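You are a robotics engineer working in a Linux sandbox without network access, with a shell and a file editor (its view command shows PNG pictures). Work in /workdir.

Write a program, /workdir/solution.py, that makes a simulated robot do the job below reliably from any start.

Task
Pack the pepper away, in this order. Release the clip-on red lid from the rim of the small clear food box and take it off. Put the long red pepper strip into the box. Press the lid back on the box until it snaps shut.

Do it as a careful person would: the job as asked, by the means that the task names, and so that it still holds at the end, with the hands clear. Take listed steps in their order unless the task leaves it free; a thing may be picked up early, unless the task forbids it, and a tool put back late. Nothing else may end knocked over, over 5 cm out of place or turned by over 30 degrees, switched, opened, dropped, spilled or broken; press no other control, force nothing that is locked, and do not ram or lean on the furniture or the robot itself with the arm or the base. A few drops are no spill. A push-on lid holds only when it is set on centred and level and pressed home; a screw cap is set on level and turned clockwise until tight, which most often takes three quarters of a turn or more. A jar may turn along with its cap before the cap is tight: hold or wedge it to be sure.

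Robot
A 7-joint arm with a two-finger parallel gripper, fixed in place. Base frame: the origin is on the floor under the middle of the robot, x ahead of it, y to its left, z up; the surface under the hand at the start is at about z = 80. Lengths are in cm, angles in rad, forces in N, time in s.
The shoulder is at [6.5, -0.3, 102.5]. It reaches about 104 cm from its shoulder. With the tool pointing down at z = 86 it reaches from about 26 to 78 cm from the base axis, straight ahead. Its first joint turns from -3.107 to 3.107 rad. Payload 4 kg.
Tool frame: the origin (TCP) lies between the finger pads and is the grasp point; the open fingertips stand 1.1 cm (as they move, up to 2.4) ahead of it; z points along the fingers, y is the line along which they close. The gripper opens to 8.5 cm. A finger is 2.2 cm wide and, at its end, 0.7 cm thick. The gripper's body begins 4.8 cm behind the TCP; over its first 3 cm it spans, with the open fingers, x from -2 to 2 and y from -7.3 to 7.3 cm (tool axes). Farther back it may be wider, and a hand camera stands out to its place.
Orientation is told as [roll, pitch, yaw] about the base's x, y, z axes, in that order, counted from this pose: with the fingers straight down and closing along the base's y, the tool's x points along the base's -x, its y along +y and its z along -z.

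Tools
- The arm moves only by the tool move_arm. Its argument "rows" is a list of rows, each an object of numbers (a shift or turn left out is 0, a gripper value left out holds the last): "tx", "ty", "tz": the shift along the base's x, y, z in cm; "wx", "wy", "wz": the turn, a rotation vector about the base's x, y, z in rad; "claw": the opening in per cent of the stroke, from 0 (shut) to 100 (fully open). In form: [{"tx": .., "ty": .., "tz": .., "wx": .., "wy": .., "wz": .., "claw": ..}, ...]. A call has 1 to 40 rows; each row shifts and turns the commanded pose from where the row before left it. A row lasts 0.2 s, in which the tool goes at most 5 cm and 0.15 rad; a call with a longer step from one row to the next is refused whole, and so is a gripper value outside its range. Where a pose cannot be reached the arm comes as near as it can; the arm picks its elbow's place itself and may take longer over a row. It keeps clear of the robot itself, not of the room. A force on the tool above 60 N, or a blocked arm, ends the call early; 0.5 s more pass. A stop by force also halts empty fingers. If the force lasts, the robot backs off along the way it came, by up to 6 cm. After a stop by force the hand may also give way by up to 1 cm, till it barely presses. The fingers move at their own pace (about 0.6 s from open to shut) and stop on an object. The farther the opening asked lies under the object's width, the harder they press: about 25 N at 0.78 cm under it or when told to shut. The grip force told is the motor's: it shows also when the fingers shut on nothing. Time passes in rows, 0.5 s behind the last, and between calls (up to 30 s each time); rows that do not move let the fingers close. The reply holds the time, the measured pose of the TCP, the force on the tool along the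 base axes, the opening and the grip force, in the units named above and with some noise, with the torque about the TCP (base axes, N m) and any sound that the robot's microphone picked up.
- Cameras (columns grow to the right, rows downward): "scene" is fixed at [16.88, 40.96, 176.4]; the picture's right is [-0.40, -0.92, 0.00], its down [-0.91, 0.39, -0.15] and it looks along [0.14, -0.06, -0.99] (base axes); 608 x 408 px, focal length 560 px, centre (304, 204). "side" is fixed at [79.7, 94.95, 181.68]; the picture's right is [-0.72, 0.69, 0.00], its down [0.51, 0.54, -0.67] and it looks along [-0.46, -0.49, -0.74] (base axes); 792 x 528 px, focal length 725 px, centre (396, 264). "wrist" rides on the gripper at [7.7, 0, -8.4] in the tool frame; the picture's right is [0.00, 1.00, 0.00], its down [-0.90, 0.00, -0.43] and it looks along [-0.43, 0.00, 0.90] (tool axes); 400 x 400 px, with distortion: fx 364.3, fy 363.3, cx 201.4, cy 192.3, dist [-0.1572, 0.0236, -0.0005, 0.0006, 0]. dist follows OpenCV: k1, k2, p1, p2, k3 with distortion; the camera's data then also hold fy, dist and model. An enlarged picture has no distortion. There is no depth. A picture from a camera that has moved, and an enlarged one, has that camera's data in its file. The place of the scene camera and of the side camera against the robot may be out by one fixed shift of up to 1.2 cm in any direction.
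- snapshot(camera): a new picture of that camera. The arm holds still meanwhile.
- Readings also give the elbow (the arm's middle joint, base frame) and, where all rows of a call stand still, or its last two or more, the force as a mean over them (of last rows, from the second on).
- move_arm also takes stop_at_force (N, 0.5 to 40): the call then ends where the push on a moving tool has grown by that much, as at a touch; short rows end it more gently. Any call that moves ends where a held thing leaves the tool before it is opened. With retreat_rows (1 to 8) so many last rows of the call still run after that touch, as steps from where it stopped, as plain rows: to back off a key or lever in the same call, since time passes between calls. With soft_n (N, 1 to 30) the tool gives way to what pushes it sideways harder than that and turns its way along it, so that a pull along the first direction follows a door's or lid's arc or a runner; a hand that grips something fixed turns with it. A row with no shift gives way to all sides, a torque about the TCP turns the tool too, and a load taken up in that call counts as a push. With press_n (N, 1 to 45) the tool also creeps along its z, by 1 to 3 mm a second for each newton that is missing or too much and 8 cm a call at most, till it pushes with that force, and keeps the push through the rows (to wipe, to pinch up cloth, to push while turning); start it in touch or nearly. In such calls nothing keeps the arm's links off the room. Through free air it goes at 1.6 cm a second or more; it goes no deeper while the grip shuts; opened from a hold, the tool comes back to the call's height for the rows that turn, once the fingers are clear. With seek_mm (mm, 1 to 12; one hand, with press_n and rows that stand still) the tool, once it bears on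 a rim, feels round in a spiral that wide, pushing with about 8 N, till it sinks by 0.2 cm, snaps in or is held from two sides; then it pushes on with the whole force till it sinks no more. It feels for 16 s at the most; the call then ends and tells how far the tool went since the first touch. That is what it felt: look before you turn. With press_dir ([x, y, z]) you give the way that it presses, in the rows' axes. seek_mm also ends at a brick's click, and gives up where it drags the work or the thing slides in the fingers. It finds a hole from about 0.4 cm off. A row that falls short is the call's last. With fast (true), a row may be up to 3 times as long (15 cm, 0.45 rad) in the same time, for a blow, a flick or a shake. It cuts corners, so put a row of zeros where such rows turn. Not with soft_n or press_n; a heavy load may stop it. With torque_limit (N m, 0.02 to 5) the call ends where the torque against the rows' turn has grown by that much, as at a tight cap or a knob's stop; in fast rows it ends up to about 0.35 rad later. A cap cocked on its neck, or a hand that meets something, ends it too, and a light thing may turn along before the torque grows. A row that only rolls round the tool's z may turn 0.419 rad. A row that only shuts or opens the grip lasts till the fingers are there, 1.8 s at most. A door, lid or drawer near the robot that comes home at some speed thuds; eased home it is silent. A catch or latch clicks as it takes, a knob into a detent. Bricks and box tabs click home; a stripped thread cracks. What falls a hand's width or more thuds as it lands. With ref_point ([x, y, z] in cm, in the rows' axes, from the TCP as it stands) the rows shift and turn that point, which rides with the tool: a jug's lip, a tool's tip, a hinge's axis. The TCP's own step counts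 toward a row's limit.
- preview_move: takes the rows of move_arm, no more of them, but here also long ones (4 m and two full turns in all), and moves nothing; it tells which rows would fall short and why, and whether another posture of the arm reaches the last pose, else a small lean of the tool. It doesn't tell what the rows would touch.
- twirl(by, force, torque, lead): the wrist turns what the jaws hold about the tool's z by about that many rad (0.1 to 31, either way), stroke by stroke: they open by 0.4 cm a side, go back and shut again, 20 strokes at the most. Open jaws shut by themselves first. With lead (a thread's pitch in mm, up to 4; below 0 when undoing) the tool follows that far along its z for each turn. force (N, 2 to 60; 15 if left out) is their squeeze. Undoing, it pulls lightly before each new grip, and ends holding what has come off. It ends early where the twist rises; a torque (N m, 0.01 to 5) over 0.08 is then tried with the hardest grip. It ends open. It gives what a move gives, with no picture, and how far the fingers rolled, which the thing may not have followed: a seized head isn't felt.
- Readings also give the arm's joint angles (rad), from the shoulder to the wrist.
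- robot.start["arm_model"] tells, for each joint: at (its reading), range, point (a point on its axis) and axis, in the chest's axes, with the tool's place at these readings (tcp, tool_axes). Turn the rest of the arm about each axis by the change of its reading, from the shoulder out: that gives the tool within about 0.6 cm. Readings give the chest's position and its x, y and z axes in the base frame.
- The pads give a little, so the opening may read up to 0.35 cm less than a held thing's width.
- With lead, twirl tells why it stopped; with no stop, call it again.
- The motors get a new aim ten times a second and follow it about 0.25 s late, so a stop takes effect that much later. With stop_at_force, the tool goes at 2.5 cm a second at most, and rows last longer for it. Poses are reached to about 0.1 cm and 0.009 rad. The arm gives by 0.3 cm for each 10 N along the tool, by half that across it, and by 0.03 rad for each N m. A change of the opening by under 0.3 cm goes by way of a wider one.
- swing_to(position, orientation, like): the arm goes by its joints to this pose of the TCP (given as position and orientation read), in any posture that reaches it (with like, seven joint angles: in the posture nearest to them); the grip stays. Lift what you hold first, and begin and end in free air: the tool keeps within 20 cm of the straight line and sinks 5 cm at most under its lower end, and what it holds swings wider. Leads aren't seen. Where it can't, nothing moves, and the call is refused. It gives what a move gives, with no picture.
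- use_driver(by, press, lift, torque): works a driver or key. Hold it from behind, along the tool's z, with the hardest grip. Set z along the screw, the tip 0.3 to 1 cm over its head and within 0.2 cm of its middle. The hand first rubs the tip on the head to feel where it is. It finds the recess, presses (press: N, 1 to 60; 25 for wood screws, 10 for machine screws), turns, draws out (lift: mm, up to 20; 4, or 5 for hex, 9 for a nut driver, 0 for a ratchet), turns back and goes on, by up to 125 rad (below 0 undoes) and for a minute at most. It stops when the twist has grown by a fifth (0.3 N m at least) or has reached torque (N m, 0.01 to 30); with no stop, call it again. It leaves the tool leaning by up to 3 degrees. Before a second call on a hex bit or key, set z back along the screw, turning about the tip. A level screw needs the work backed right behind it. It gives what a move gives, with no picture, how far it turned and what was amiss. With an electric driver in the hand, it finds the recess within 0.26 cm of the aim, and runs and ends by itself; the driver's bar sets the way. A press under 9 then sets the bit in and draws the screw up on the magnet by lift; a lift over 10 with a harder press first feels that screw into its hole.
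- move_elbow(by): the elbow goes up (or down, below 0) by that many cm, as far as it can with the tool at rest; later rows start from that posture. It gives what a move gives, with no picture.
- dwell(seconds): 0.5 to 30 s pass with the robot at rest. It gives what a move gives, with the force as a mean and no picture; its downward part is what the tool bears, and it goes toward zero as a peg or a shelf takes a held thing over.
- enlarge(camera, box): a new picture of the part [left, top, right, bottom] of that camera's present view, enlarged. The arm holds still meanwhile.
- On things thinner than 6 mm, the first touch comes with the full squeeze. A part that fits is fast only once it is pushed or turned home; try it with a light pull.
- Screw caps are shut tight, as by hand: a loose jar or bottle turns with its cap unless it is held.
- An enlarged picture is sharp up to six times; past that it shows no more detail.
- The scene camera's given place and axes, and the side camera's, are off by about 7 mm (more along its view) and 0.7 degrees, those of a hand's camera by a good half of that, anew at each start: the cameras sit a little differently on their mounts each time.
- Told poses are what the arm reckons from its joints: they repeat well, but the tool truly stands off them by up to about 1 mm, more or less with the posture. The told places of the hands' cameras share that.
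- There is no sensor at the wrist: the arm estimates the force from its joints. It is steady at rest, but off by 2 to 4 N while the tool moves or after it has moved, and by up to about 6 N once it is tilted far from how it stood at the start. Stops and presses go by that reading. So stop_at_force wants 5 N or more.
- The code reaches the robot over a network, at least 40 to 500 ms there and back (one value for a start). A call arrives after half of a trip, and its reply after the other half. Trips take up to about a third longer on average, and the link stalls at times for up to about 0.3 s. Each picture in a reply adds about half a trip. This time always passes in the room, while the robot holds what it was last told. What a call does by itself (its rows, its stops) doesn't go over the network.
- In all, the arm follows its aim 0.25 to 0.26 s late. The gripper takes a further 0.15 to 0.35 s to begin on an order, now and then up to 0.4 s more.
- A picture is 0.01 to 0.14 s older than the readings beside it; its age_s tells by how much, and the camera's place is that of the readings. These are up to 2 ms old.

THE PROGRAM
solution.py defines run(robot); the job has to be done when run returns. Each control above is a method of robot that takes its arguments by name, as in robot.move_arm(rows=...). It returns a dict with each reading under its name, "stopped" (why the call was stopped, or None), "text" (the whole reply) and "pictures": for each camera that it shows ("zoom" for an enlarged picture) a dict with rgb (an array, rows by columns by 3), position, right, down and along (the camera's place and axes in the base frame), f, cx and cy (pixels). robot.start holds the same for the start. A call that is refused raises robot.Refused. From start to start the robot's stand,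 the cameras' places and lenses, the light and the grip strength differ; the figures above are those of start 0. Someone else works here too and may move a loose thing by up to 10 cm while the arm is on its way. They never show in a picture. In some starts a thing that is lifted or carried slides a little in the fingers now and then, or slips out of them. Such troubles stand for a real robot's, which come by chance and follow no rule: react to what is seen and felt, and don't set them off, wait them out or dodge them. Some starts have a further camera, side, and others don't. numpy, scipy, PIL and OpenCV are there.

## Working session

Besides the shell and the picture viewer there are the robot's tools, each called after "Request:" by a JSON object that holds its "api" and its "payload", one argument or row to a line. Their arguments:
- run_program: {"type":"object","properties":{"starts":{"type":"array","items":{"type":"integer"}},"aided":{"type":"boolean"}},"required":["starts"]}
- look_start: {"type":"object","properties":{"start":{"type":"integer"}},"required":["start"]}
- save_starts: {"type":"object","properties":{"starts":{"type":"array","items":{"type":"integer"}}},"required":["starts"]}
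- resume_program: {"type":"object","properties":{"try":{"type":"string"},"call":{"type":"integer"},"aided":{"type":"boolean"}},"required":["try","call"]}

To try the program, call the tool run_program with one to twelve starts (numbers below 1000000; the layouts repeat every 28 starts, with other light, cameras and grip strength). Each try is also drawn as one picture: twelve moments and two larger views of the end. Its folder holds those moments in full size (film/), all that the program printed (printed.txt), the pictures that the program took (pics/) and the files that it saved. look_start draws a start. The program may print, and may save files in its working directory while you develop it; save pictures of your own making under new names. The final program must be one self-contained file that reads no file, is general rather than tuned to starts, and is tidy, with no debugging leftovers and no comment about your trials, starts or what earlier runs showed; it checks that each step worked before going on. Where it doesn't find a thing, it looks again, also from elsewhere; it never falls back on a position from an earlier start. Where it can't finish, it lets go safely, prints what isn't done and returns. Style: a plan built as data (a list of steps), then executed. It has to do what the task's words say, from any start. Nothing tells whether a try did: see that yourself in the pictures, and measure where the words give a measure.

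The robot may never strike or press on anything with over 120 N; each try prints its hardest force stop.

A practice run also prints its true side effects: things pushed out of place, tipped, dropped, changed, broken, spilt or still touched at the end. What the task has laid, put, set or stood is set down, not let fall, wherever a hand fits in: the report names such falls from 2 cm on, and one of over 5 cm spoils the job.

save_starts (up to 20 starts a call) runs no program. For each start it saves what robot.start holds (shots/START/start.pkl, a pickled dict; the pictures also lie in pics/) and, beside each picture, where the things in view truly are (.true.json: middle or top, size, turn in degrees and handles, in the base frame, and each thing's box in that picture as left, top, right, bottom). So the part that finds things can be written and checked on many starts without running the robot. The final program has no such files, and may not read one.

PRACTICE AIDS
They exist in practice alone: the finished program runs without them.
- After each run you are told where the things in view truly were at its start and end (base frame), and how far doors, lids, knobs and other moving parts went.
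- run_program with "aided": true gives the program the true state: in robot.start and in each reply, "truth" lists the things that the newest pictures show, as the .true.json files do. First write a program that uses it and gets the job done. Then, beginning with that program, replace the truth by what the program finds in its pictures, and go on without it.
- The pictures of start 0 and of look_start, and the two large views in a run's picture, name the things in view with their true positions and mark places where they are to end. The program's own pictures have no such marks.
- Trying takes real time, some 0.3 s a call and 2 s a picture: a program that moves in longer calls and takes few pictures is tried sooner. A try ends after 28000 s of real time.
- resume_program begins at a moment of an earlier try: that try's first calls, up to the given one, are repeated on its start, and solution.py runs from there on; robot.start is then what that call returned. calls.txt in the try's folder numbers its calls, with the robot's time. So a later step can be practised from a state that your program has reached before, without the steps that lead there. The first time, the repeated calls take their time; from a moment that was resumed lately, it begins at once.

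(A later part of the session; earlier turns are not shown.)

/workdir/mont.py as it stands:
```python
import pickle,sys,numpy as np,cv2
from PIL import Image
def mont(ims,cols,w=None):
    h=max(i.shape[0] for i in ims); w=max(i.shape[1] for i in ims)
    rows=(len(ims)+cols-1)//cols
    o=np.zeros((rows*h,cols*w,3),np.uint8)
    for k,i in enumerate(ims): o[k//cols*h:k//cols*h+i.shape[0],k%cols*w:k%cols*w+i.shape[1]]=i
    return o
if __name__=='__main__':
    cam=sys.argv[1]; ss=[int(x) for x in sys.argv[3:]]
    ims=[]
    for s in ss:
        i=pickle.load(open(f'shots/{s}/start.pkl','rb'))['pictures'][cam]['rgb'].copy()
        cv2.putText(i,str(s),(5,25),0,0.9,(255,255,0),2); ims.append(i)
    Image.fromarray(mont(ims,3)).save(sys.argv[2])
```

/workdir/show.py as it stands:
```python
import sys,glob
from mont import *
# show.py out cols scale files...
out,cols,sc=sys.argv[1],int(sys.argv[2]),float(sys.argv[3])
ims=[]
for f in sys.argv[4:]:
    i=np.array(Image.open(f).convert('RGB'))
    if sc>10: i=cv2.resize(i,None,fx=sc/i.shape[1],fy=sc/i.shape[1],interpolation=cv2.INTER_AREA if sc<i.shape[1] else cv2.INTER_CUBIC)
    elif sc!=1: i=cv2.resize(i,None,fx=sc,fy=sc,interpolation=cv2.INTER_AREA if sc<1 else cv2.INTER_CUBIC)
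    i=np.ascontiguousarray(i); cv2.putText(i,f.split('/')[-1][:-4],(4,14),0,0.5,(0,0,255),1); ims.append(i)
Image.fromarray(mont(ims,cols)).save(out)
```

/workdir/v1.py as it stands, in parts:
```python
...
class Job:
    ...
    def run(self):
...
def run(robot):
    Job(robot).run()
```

```bash
cd /workdir && grep -l RECENTRE runs/02[78]*/log.txt; for s in 15 7 11; do grep -E "j\[" runs/028_start$s/log.txt | head -7 | cut -c1-210; echo; done; ls runs/028_start14/pics | grep png | tr '\n' ' '
cat > idx.py <<'EOF'
import glob,re,json,os,cv2,numpy as np
def pics(d):
    """wrist/scene pictures of a run, in order, with truth parsed from the log"""
    L=[l for l in open(d+'/log.txt') if re.match(r'  #\d+ (wrist|scene|side) ',l)]
    F=[f for f in sorted(glob.glob(d+'/pics/*.png')) if not os.path.basename(f).startswith('000_')]
    out=[]
    for l,f in zip(L,F):
        c=json.load(open(f[:-4]+'.json'))
        for k in('position','right','down','along'): c[k]=np.array(c[k])
        c['rgb']=cv2.imread(f)[:,:,::-1].copy(); c['file']=f; c['n']=int(l.split()[0][1:]); c['cam']=l.split()[1]
        c['T']={m[0]:(np.array(eval(m[1])),float(m[2]),float(m[3])) for m in re.findall(r'(food box|pepper strip|lid) (\[[^]]*\]) y(\S+) t(\S+)',l)}
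        out.append(c)
    assert len(L)==len(F),(d,len(L),len(F))
    return out
EOF
python3 - <<'EOF'
import glob,subprocess,re
from idx import *
fs=[]
for d in sorted(glob.glob('runs/02[78]*')):
    P=pics(d); i=[k for k,c in enumerate(P) if c['cam']=='scene']
    fs.append(P[i[0]-2]['file'])
subprocess.run(['python3','show.py','v/a.png','4','400']+fs)
EOF
```

```text
runs/027_start1/log.txt
runs/027_start2/log.txt
runs/028_start10/log.txt
runs/028_start15/log.txt
runs/028_start4/log.txt
runs/028_start7/log.txt
  #1 t=5 n21 p[45.45, 25.32, 100.38] o[0.0, 0.45, -1.57] F[-1, 0, 0] w8.51/0.0 j[2.7, -0.5, 2.1, 1.7, 0.0, 0.9, 1.1] 
  #3 t=6 n3 p[44.07, 23.58, 100.36] o[0.0, 0.45, -1.58] F[-1, 2, 0] w8.51/0.0 j[2.6, -0.4, 2.0, 1.8, 0.0, 0.9, 1.1] 
  #5 t=12 n27 p[41.88, 27.45, 100.43] o[-0.01, 0.44, 2.97] F[-1, 2, 1] w8.51/0.0 j[3.1, -0.7, 1.6, 1.9, 1.1, 1.5, -1.9] out of reach, approached as far as the arm can: row 20 (row 20: joint 1 at its end (1 is a
  #7 t=17 n22 p[44.02, 23.5, 100.44] o[-0.0, 0.45, -1.58] F[-1, 2, 0] w8.51/0.1 j[2.7, -1.3, 1.0, 1.8, 1.1, 1.6, 0.1] 
  #9 t=18 n3 p[44.03, 23.51, 100.46] o[-0.0, 0.44, -1.57] F[0, 2, -1] w8.51/0.0 j[2.7, -1.3, 1.0, 1.8, 1.1, 1.6, 0.1] 
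  #11 t=21 n8 p[44.03, 14.03, 91.76] o[0.03, 1.03, -1.55] F[0, 2, -1] w8.51/0.0 j[2.2, -1.9, 1.0, 2.0, 1.1, 1.3, 0.5] the upper arm leant on something, up to 18 N stops so far: 1 stopped in row 8: the arm was b
  #12 t=26 n19 p[44.02, 14.05, 82.62] o[-0.0, 1.09, -1.58] F[1, 2, -1] w8.51/0.1 j[2.0, -1.9, 1.4, 2.0, 1.1, 1.1, 0.8] the upper arm leant on something, up to 19 N stops so far: 1

  #1 t=5 n21 p[45.03, 22.15, 100.37] o[0.0, 0.44, -1.56] F[-1, -1, 0] w8.52/0.1 j[-0.3, 0.4, -0.7, 1.7, -0.2, 1.0, 1.3] 
  #3 t=8 n3 p[43.86, 24.18, 100.39] o[0.0, 0.44, -1.56] F[-1, -2, 0] w8.52/0.0 j[-0.2, 0.4, -0.7, 1.8, -0.2, 0.9, 1.3] 
  #5 t=15 n27 p[41.01, 28.99, 100.37] o[-0.0, 0.44, 2.62] F[-1, 0, 1] w8.52/0.0 j[1.1, 0.3, 0.2, 1.7, 0.4, 1.1, -1.7] 
  #7 t=22 n27 p[43.88, 24.17, 100.42] o[0.01, 0.44, -1.56] F[-1, -1, 0] w8.52/0.1 j[-0.2, 0.4, -0.7, 1.8, -0.2, 0.9, 1.3] 
  #9 t=25 n3 p[43.93, 24.18, 100.35] o[-0.0, 0.44, -1.56] F[0, -1, 0] w8.52/0.0 j[-0.2, 0.4, -0.7, 1.7, -0.2, 0.9, 1.3] 
  #11 t=28 n8 p[43.98, 12.87, 91.02] o[0.0, 1.09, -1.56] F[0, -3, 1] w8.52/0.1 j[-0.9, 1.0, -0.9, 2.0, -0.5, 0.8, 2.2] 
  #12 t=33 n18 p[43.92, 14.05, 82.55] o[0.0, 1.08, -1.57] F[0, -2, 1] w8.52/0.1 j[-0.9, 1.2, -0.8, 2.0, -0.5, 0.6, 2.3] 

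  #1 t=9 n40 p[43.6, 15.27, 102.23] o[0.0, 0.34, -2.59] F[0, -2, 1] w8.51/0.0 j[0.4, 0.0, 0.0, 2.0, -0.1, 0.8, 0.3] 
  #2 t=13 n19 p[43.55, 23.7, 100.44] o[0.0, 0.44, -1.56] F[1, -2, 2] w8.51/0.0 j[0.2, 0.3, -0.1, 1.8, -0.5, 1.0, 1.5] 
  #4 t=20 n27 p[41.25, 28.77, 100.41] o[-0.0, 0.45, 2.63] F[1, -1, 0] w8.51/0.1 j[1.5, 0.4, 0.7, 1.7, 0.2, 1.0, -1.4] 
  #6 t=26 n27 p[44.05, 23.78, 100.47] o[0.0, 0.44, -1.55] F[1, -2, 1] w8.51/0.1 j[0.2, 0.3, -0.1, 1.8, -0.5, 1.0, 1.6] 
  #8 t=28 n3 p[44.15, 23.7, 100.3] o[-0.0, 0.44, -1.56] F[1, -2, 0] w8.51/0.0 j[0.2, 0.3, -0.1, 1.8, -0.5, 1.0, 1.5] 
  #10 t=30 n8 p[43.91, 13.12, 91.01] o[0.0, 1.08, -1.56] F[2, -3, 5] w8.51/0.0 j[-0.7, 0.8, -0.4, 2.0, -0.9, 1.0, 2.6] 
  #11 t=34 n18 p[44.08, 14.03, 82.57] o[0.0, 1.08, -1.56] F[1, -5, 5] w8.51/0.0 j[-0.6, 1.0, -0.4, 2.0, -0.9, 0.9, 2.7] 

000_scene.png 000_side.png 000_wrist.png 002_wrist.png 005_wrist.png 008_wrist.png 010_wrist.png 014_wrist.png 016_wrist.png 021_wrist.png 028_wrist.png 035_wrist.png 037_wrist.png 040_wrist.png 043_wrist.png 050_wrist.png 053_wrist.png 054_scene.png 056_wrist.png 059_wrist.png 066_wrist.png 070_wrist.png 072_wrist.png 076_wrist.png 081_wrist.png 084_wrist.png 085_scene.png 088_wrist.png 094_wrist.png 096_wrist.png 099_wrist.png 100_scene.png 104_wrist.png 109_wrist.png 115_wrist.png 
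```

View /workdir/v/a.png

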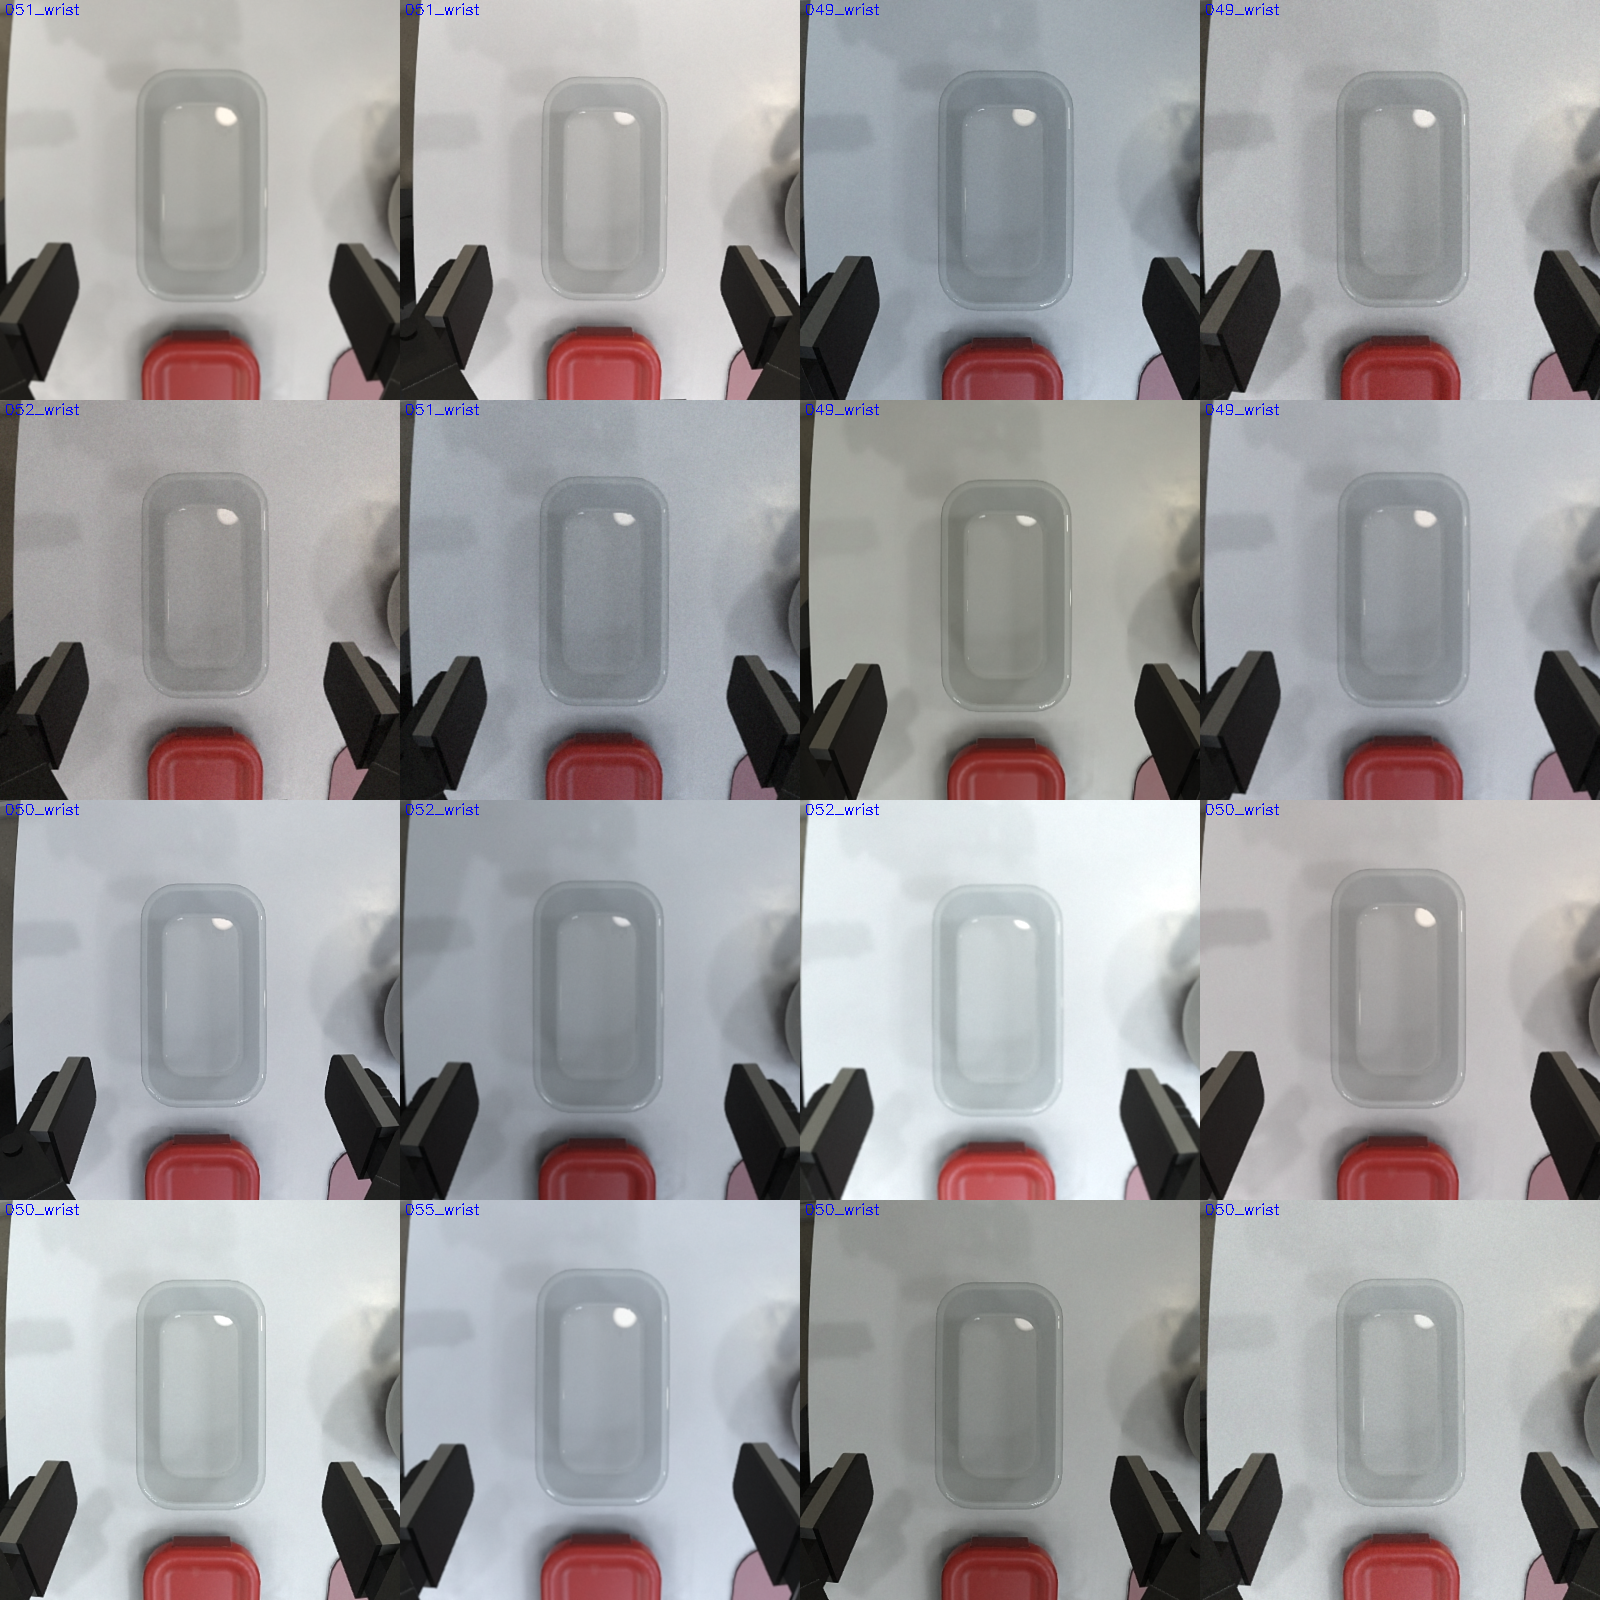

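```bash
cd /workdir; ls; cat v1.py; cat devtail.py; cat idx.py; cat mk.sh; cat show.py
```

```text
chk.py
devtail.py
idx.py
last.sh
lib.py
mk.sh
mont.py
old
pics
runs
shots
show.py
solution.py
start0
summ.py
t1.py
tri.py
v
v1.py
import math
import re

import cv2
import numpy as np
from scipy.optimize import least_squares
from scipy.spatial.transform import Rotation

COUNTER = 80.0
RIM = 86.1
LOOK = 25.0


class Trouble(Exception):
    pass


def wrap(angle, period=2 * math.pi):
    return (angle + period / 2) % period - period / 2


def ahead(heading):
    return np.array([math.cos(heading), math.sin(heading)])


def axes(pose):
    heading, roll, lean = pose[3:]
    return Rotation.from_euler("ZXY", [heading, roll, -lean]).as_matrix() @ np.diag([1.0, -1.0, -1.0])


def pose_at(xy, z, heading, lean=0.0, roll=0.0):
    return np.array([xy[0], xy[1], z, heading, roll, lean], float)


class Arm:
    def __init__(self, robot):
        self.robot = robot
        self.state = robot.start
        self.sounds = []

    def call(self, tool, **arguments):
        reply = getattr(self.robot, tool)(**arguments)
        self.sounds += re.findall(r"heard: (.*)", reply["text"])
        if "position" in reply:
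            self.state = reply
        return reply

    @staticmethod
    def bearing(xy):
        return math.atan2(xy[1], xy[0] - 6.5)

    def pose(self):
        turn = Rotation.from_euler("xyz", self.state["orientation"]) * Rotation.from_euler("z", math.pi)
        heading, roll, lean = turn.as_euler("ZXY")
        place = self.state["position"]
        near = self.bearing(place) + self.state["joint angles"][6]
        return np.array([*place, near + wrap(heading - near), roll, -lean])

    def follow(self, path, claw=None, rest=0, **options):
        rows, last = [], self.pose()
        for pose in path:
            turn = Rotation.from_matrix(axes(pose) @ axes(last).T).as_rotvec()
            rows.append(dict(zip(("tx", "ty", "tz", "wx", "wy", "wz"), map(float, [*(pose - last)[:3], *turn]))))
            last = pose
        if claw is not None:
            rows[0]["claw"] = float(claw)
        rows += [{"tz": 0.0}] * rest
        for first in range(0, len(rows), 40):
            if self.call("move_arm", rows=rows[first:first + 40], **options)["stopped"]:
                return False
        return True

    def go(self, goal, step=4.5, turn=0.13, **options):
        start, goal = self.pose(), np.array(goal, float)
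        goal[3] = self.bearing(goal) + wrap(goal[3] - self.bearing(goal))
        change = goal - start
        rows = max(np.linalg.norm(change[:3]) / step, np.linalg.norm(change[3:]) / turn, 1)
        if "stop_at_force" in options:
            shares = np.linspace(0, 1, math.ceil(rows) + 1)[1:]
        else:
            shares = (1 - np.cos(np.linspace(0, math.pi, math.ceil(rows * math.pi / 2) + 1)[1:])) / 2
        return self.follow([start + share * change for share in shares], **options)

    def shift(self, forward=0.0, up=0.0, **options):
        goal = self.pose()
        goal[:3] += [*(forward * ahead(goal[3])), up]
        return self.go(goal, **options)

    def claw(self, width):
        return self.call("move_arm", rows=[{"claw": float(np.clip(width / 8.5 * 100, 0, 100))}])


def project(picture, points):
    offset = points - np.array(picture["position"])
    depth = np.maximum(offset @ picture["along"], 1e-3)
    x, y = offset @ picture["right"] / depth, offset @ picture["down"] / depth
    if picture.get("dist") is not None:
        k1, k2, p1, p2, k3 = picture["dist"]
        r = x * x + y * y
        gain = 1 + k1 * r + k2 * r ** 2 + k3 * r ** 3
        x, y = x * gain + 2 * p1 * x * y + p2 * (r + 2 * x * x), y * gain + p1 * (r + 2 * y * y) + 2 * p2 * x * y
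    return picture["cx"] + picture["f"] * x, picture["cy"] + picture.get("fy", picture["f"]) * y


def on_plane(picture, pixels, z):
    pixels = np.asarray(pixels, float).reshape(-1, 1, 2)
    lens = np.array([[picture["f"], 0, picture["cx"]], [0, picture.get("fy", picture["f"]), picture["cy"]], [0, 0, 1]])
    dist = picture.get("dist")
    flat = cv2.undistortPoints(pixels, lens, None if dist is None else np.array(dist, float)).reshape(-1, 2)
    rays = np.array(picture["along"]) + flat @ np.array([picture["right"], picture["down"]])
    place = np.array(picture["position"])
    return place[:2] + rays[:, :2] * ((z - place[2]) / np.minimum(rays[:, 2:], -1e-3))


def red_outlines(picture, z, zoom=3):
    rgb = cv2.GaussianBlur(picture["rgb"].astype(np.float32), (0, 0), 0.8)
    red, green, blue = cv2.split(cv2.resize(rgb, None, fx=zoom, fy=zoom))
    mask = (red - np.maximum(green, blue) - np.maximum(green - blue, 0)) > 0.16 * (red + green + blue) + 4
    contours, _ = cv2.findContours(mask.astype(np.uint8), cv2.RETR_EXTERNAL, cv2.CHAIN_APPROX_NONE)
    found = []
    for contour in contours:
        if len(contour) < 12 * zoom:
            continue
        pixels = contour[:, 0]
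        cut = pixels.min() == 0 or (pixels.max(axis=0) >= np.array(mask.shape[::-1]) - 1).any()
        points = on_plane(picture, (pixels + 0.5) / zoom - 0.5, z)
        centre, size, angle = cv2.minAreaRect(points.astype(np.float32))
        yaw = math.radians(angle if size[0] > size[1] else angle + 90)
        found.append(dict(points=points, xy=np.array(centre), length=max(size), width=min(size), yaw=yaw, cut=cut,
                          area=cv2.contourArea(points.astype(np.float32))))
    return found


def edge_distance(points, x, y, yaw, length, width, radius):
    local = np.abs((points - [x, y]) @ np.array([ahead(yaw), ahead(yaw + math.pi / 2)]).T)
    local -= [length / 2 - radius, width / 2 - radius]
    return np.linalg.norm(np.maximum(local, 0), axis=1) + np.minimum(local.max(axis=1), 0) - radius


def fit_lid(blob):
    guess = [*blob["xy"], blob["yaw"], blob["length"], blob["width"], 2.5]
    fit = least_squares(lambda p: edge_distance(blob["points"][::4], *p), guess, loss="cauchy", f_scale=0.05)
    return dict(xy=fit.x[:2], yaw=fit.x[2], length=fit.x[3], width=fit.x[4], radius=fit.x[5],
                error=np.median(np.abs(fit.fun)))


def best(blobs, length, width):
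    return min(blobs, key=lambda b: abs(math.log(b["length"] / length)) + abs(math.log(b["width"] / width + 1e-6)))


class Job:
    def __init__(self, robot):
        self.arm = Arm(robot)
        wrist = robot.start["pictures"]["wrist"]
        hand = axes(self.arm.pose())
        self.mount = hand.T @ (np.array(wrist["position"]) - robot.start["position"])
        along = hand.T @ wrist["along"]
        self.look_lean = math.atan2(-along[0], along[2])
        self.offset = np.zeros(2)
        self.scene = robot.start["pictures"]["scene"]

    def snap(self, camera="wrist"):
        return self.arm.call("snapshot", camera=camera)["pictures"][camera]

    def view(self, xy, z, heading, height=LOOK):
        pose = pose_at(xy, z + height, heading, self.look_lean)
        pose[:3] -= axes(pose) @ self.mount
        self.arm.go(pose, claw=100, rest=1)
        picture = dict(self.snap())
        picture["position"] = picture["position"] + self.offset @ np.array([picture["right"], picture["down"]])
        return picture

    def lid(self, xy, z, heading):
        for _ in range(4):
            picture = self.view(xy, z + 0.5, heading)
            blob = best(red_outlines(picture, z + 0.5), 17, 9.8)
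            if not blob["cut"] and np.linalg.norm(blob["xy"] - xy) < 2:
                lid = fit_lid(blob)
                lid["heading"] = heading + wrap(lid["yaw"] - heading, math.pi)
                lid["frame"] = np.array([picture["right"], picture["down"]])[:, :2].T
                lid["z"] = z
                print("LID", {k: np.round(v, 3).tolist() for k, v in lid.items() if k != "frame"})
                return lid
            print("RECENTRE", blob["xy"])
            xy = blob["xy"]
        raise Trouble("no lid")

    def take_lid(self, lid):
        arm, h = self.arm, lid["heading"]
        at = lambda s, dz: pose_at(lid["xy"] - s * ahead(h), lid["z"] + dz, h)
        arm.go(at(10.6, 6), claw=68)
        arm.go(at(10.6, 0.55), step=0.5, stop_at_force=8)
        arm.go(at(9.15, 0.55), step=0.4, rest=1)
        arm.claw(0)
        pose = arm.pose()
        self.hold = ((lid["xy"] - pose[:2]) @ ahead(h), pose[2] - lid["z"])
        print("HOLD", self.hold)
        self.snap()

    def carry_pose(self, xy, z, heading, roll=0.0):
        pose = pose_at(xy, z, heading, roll=roll)
        pose[:3] -= axes(pose) @ [self.hold[0], 0, self.hold[1]]
        return pose

    def run(self):
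        arm = self.arm
        blob = best(red_outlines(self.scene, 86.4), 17, 9.8)
        pep = best(red_outlines(self.scene, 81.3), 7.4, 2.5)
        print("SCENE", blob["xy"], blob["yaw"], pep["xy"], pep["yaw"])
        xy = blob["xy"]
        h = min((blob["yaw"], blob["yaw"] + math.pi), key=lambda h: np.linalg.norm(xy - 33 * ahead(h) - [6.5, 0]))
        h = arm.bearing(xy) + wrap(h - arm.bearing(xy))
        other = h - math.copysign(2.1, h - arm.bearing(xy))
        for _ in range(3):
            a = self.lid(xy, 85.9, h)
            b = self.lid(a["xy"], 85.9, other)
            lid = self.lid(a["xy"], 85.9, h)
            xy = lid["xy"]
            if np.linalg.norm(a["xy"] - lid["xy"]) < 0.2:
                break
        self.offset = np.linalg.solve(lid["frame"] - b["frame"], b["xy"] - lid["xy"])
        print("OFFSET", self.offset)
        lid = self.lid(xy, 85.9, h)
        h = lid["heading"]
        at = lambda s, z, lean: pose_at(lid["xy"] - s * ahead(h), z, h, lean)
        arm.go(at(14, 91, 1.082))
        arm.go(at(13, 82.55, 1.082), step=0.5, stop_at_force=8)
        self.snap()
        arm.go(at(5.8, 82.55, 1.082), step=0.4, stop_at_force=8)
        self.snap()
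        arm.claw(0)
        path = []
        for turn in np.arange(1, 33) * 0.02:
            path.append(at(5.3 + 0.5 * math.cos(turn) + 0.65 * math.sin(turn),
                           83.2 - 0.65 * math.cos(turn) + 0.5 * math.sin(turn), 1.082 - turn))
        arm.follow(path)
        self.snap()
        arm.claw(8.5)
        arm.shift(forward=-1, step=0.3)
        arm.shift(forward=-5.5, up=1, step=1.5)
        arm.shift(up=10)
        lid = self.lid(lid["xy"], 86.1, h)
        box, h = lid["xy"], lid["heading"]
        self.take_lid(lid)
        arm.go(self.carry_pose(box, 89.3, h), step=0.6)
        self.snap()
        park = box - 21 * ahead(h)
        arm.go(self.carry_pose(park, 89.3, h), step=3)
        self.snap()
        arm.go(self.carry_pose(park, 82.8, h), step=2)
        self.snap()
        arm.go(self.carry_pose(park, 81.4, h), step=0.2, stop_at_force=5)
        arm.claw(6.1)
        arm.shift(forward=-1.3, up=0.2, step=0.6)
        arm.shift(up=12)
        self.view(box, RIM, h)
        self.view(box, RIM, h, 38)
        self.snap("scene")
        xy = pep["xy"]
        ph = arm.bearing(xy) + wrap(pep["yaw"] - arm.bearing(xy), math.pi)
        for _ in range(3):
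            pep = best(red_outlines(self.view(xy, 81.3, ph), 81.3), 7.4, 2.5)
            print("PEP", pep["xy"], pep["yaw"], pep["length"], pep["width"])
            moved, xy = np.linalg.norm(pep["xy"] - xy), pep["xy"]
            if moved < 3:
                break
        ph += wrap(pep["yaw"] - ph, math.pi)
        grasp = pose_at(xy, 80.9, ph, 0.3)
        grasp[:3] -= 2.38 * axes(grasp)[:, 2]
        arm.go(grasp + [0, 0, 5, 0, 0, 0], claw=52)
        self.snap()
        arm.go(grasp, step=0.5, stop_at_force=8)
        for width in (2.9, 2.58, 2.26, 1.94, 1.62):
            if arm.claw(width)["gripper_force"] > 7:
                break
        self.snap()
        arm.shift(up=3, step=1)
        arm.go(pose_at(xy, 91.5, ph), step=2)
        self.snap()
        arm.go(pose_at(box, 91.5, h), step=3)
        self.snap()
        arm.go(pose_at(box, 86, h), step=1.5)
        arm.go(pose_at(box, 84.3, h), step=0.25, stop_at_force=5)
        self.snap()
        arm.claw(arm.state["grip_width"] + 0.7)
        arm.shift(up=10, step=2)
        self.view(box, RIM, h)
        self.view(box, RIM, other)
        self.snap("scene")
        lid = self.lid(park, 81.8, h)
        self.take_lid(lid)
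        arm.go(self.carry_pose(lid["xy"], 90, h), step=2)
        self.snap()
        left = ahead(h + math.pi / 2)

        def seat(roll, out, up):
            return self.carry_pose(box + left * (4.5 * math.cos(roll) - 4.5 - out), RIM + 4.5 * math.sin(roll) + up, h, roll)
        arm.go(seat(0.25, 0.5, 2.8), step=3)
        self.snap()
        self.snap("scene")
        arm.go(seat(0.25, 0.5, 0.15), step=0.25, stop_at_force=6)
        path = [seat(0.25, out, 0.15) for out in np.linspace(0.5, -0.3, 7)[1:]]
        path += [seat(0.25 * (1 - k), -0.3 - 0.5 * k, 0.15) for k in np.linspace(0, 1, 16)[1:]]
        arm.follow(path, stop_at_force=6)
        self.snap()
        arm.claw(6.1)
        arm.shift(forward=-1.3, step=0.6)
        arm.shift(up=8)
        lid = self.lid(box, 86.1, h)
        arm.go(pose_at(lid["xy"], 92, h), claw=0)
        arm.go(pose_at(lid["xy"], 88, h), step=0.25, stop_at_force=5)
        arm.call("move_arm", rows=[{"tz": 0.0}] * 8, press_n=25)
        arm.shift(up=12)
        self.snap()
        print("SOUNDS", arm.sounds)


def run(robot):
    Job(robot).run()


class _Spy:
    def __init__(s, r):
        s._r = r; s.start = r.start; s.Refused = r.Refused; s.n = 0
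    def __getattr__(s, name):
        f = getattr(s._r, name)
        def g(**kw):
            r = f(**kw); s.n += 1
            if name in ('snapshot', 'enlarge'):
                o = ['%s %s y%s t%s' % (t['name'], t['centre'], t.get('yaw'), t.get('tilt')) for t in r.get('truth', []) if t['name'] in ('lid', 'food box', 'pepper strip')]
                print('  #%d %s %s' % (s.n, kw.get('camera'), ' | '.join(o)))
            elif name == 'preview_move':
                print('  #%d preview %s' % (s.n, r['text'][:200].replace('\n', ' / ')))
            else:
                ex = [l[:90] for l in r['text'].split('\n') if l.split(':')[0] not in ('clock', 'position', 'orientation', 'force', 'mean force', 'ft_torque', 'grip_width', 'gripper_force', 'joint angles', 'elbow', 'chest position', 'chest axes', "joints allow a turn about the tool's z of")]
                print('  #%d t=%.0f n%d p%s o%s F%s w%s/%s j%s %s' % (s.n, r['clock'], len(kw.get('rows', [])), r['position'], np.round(r['orientation'], 2).tolist(), np.round(r['force']).astype(int).tolist(), r['grip_width'], r['gripper_force'], np.round(r['joint angles'], 1).tolist(), ' '.join(ex)))
            return r
        return g
_run = run
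def run(robot):
    import io, contextlib, traceback
    buf = io.StringIO()
    try:
        with contextlib.redirect_stdout(buf):
            _run(_Spy(robot))
    except Exception:
        buf.write(traceback.format_exc())
    open('log.txt', 'w').write(buf.getvalue())
    print('\n'.join(l for l in buf.getvalue().split('\n') if not l.startswith('  #'))[-400:])
import glob,re,json,os,cv2,numpy as np
def pics(d):
    """wrist/scene pictures of a run, in order, with truth parsed from the log"""
    L=[l for l in open(d+'/log.txt') if re.match(r'  #\d+ (wrist|scene|side) ',l)]
    F=[f for f in sorted(glob.glob(d+'/pics/*.png')) if not os.path.basename(f).startswith('000_')]
    out=[]
    for l,f in zip(L,F):
        c=json.load(open(f[:-4]+'.json'))
        for k in('position','right','down','along'): c[k]=np.array(c[k])
        c['rgb']=cv2.imread(f)[:,:,::-1].copy(); c['file']=f; c['n']=int(l.split()[0][1:]); c['cam']=l.split()[1]
        c['T']={m[0]:(np.array(eval(m[1])),float(m[2]),float(m[3])) for m in re.findall(r'(food box|pepper strip|lid) (\[[^]]*\]) y(\S+) t(\S+)',l)}
        out.append(c)
    assert len(L)==len(F),(d,len(L),len(F))
    return out
#!/bin/bash
cat "$@" devtail.py > solution.py
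import sys,glob
from mont import *
# show.py out cols scale files...
out,cols,sc=sys.argv[1],int(sys.argv[2]),float(sys.argv[3])
ims=[]
for f in sys.argv[4:]:
    i=np.array(Image.open(f).convert('RGB'))
    if sc>10: i=cv2.resize(i,None,fx=sc/i.shape[1],fy=sc/i.shape[1],interpolation=cv2.INTER_AREA if sc<i.shape[1] else cv2.INTER_CUBIC)
    elif sc!=1: i=cv2.resize(i,None,fx=sc,fy=sc,interpolation=cv2.INTER_AREA if sc<1 else cv2.INTER_CUBIC)
    i=np.ascontiguousarray(i); cv2.putText(i,f.split('/')[-1][:-4],(4,14),0,0.5,(0,0,255),1); ims.append(i)
Image.fromarray(mont(ims,cols)).save(out)
```

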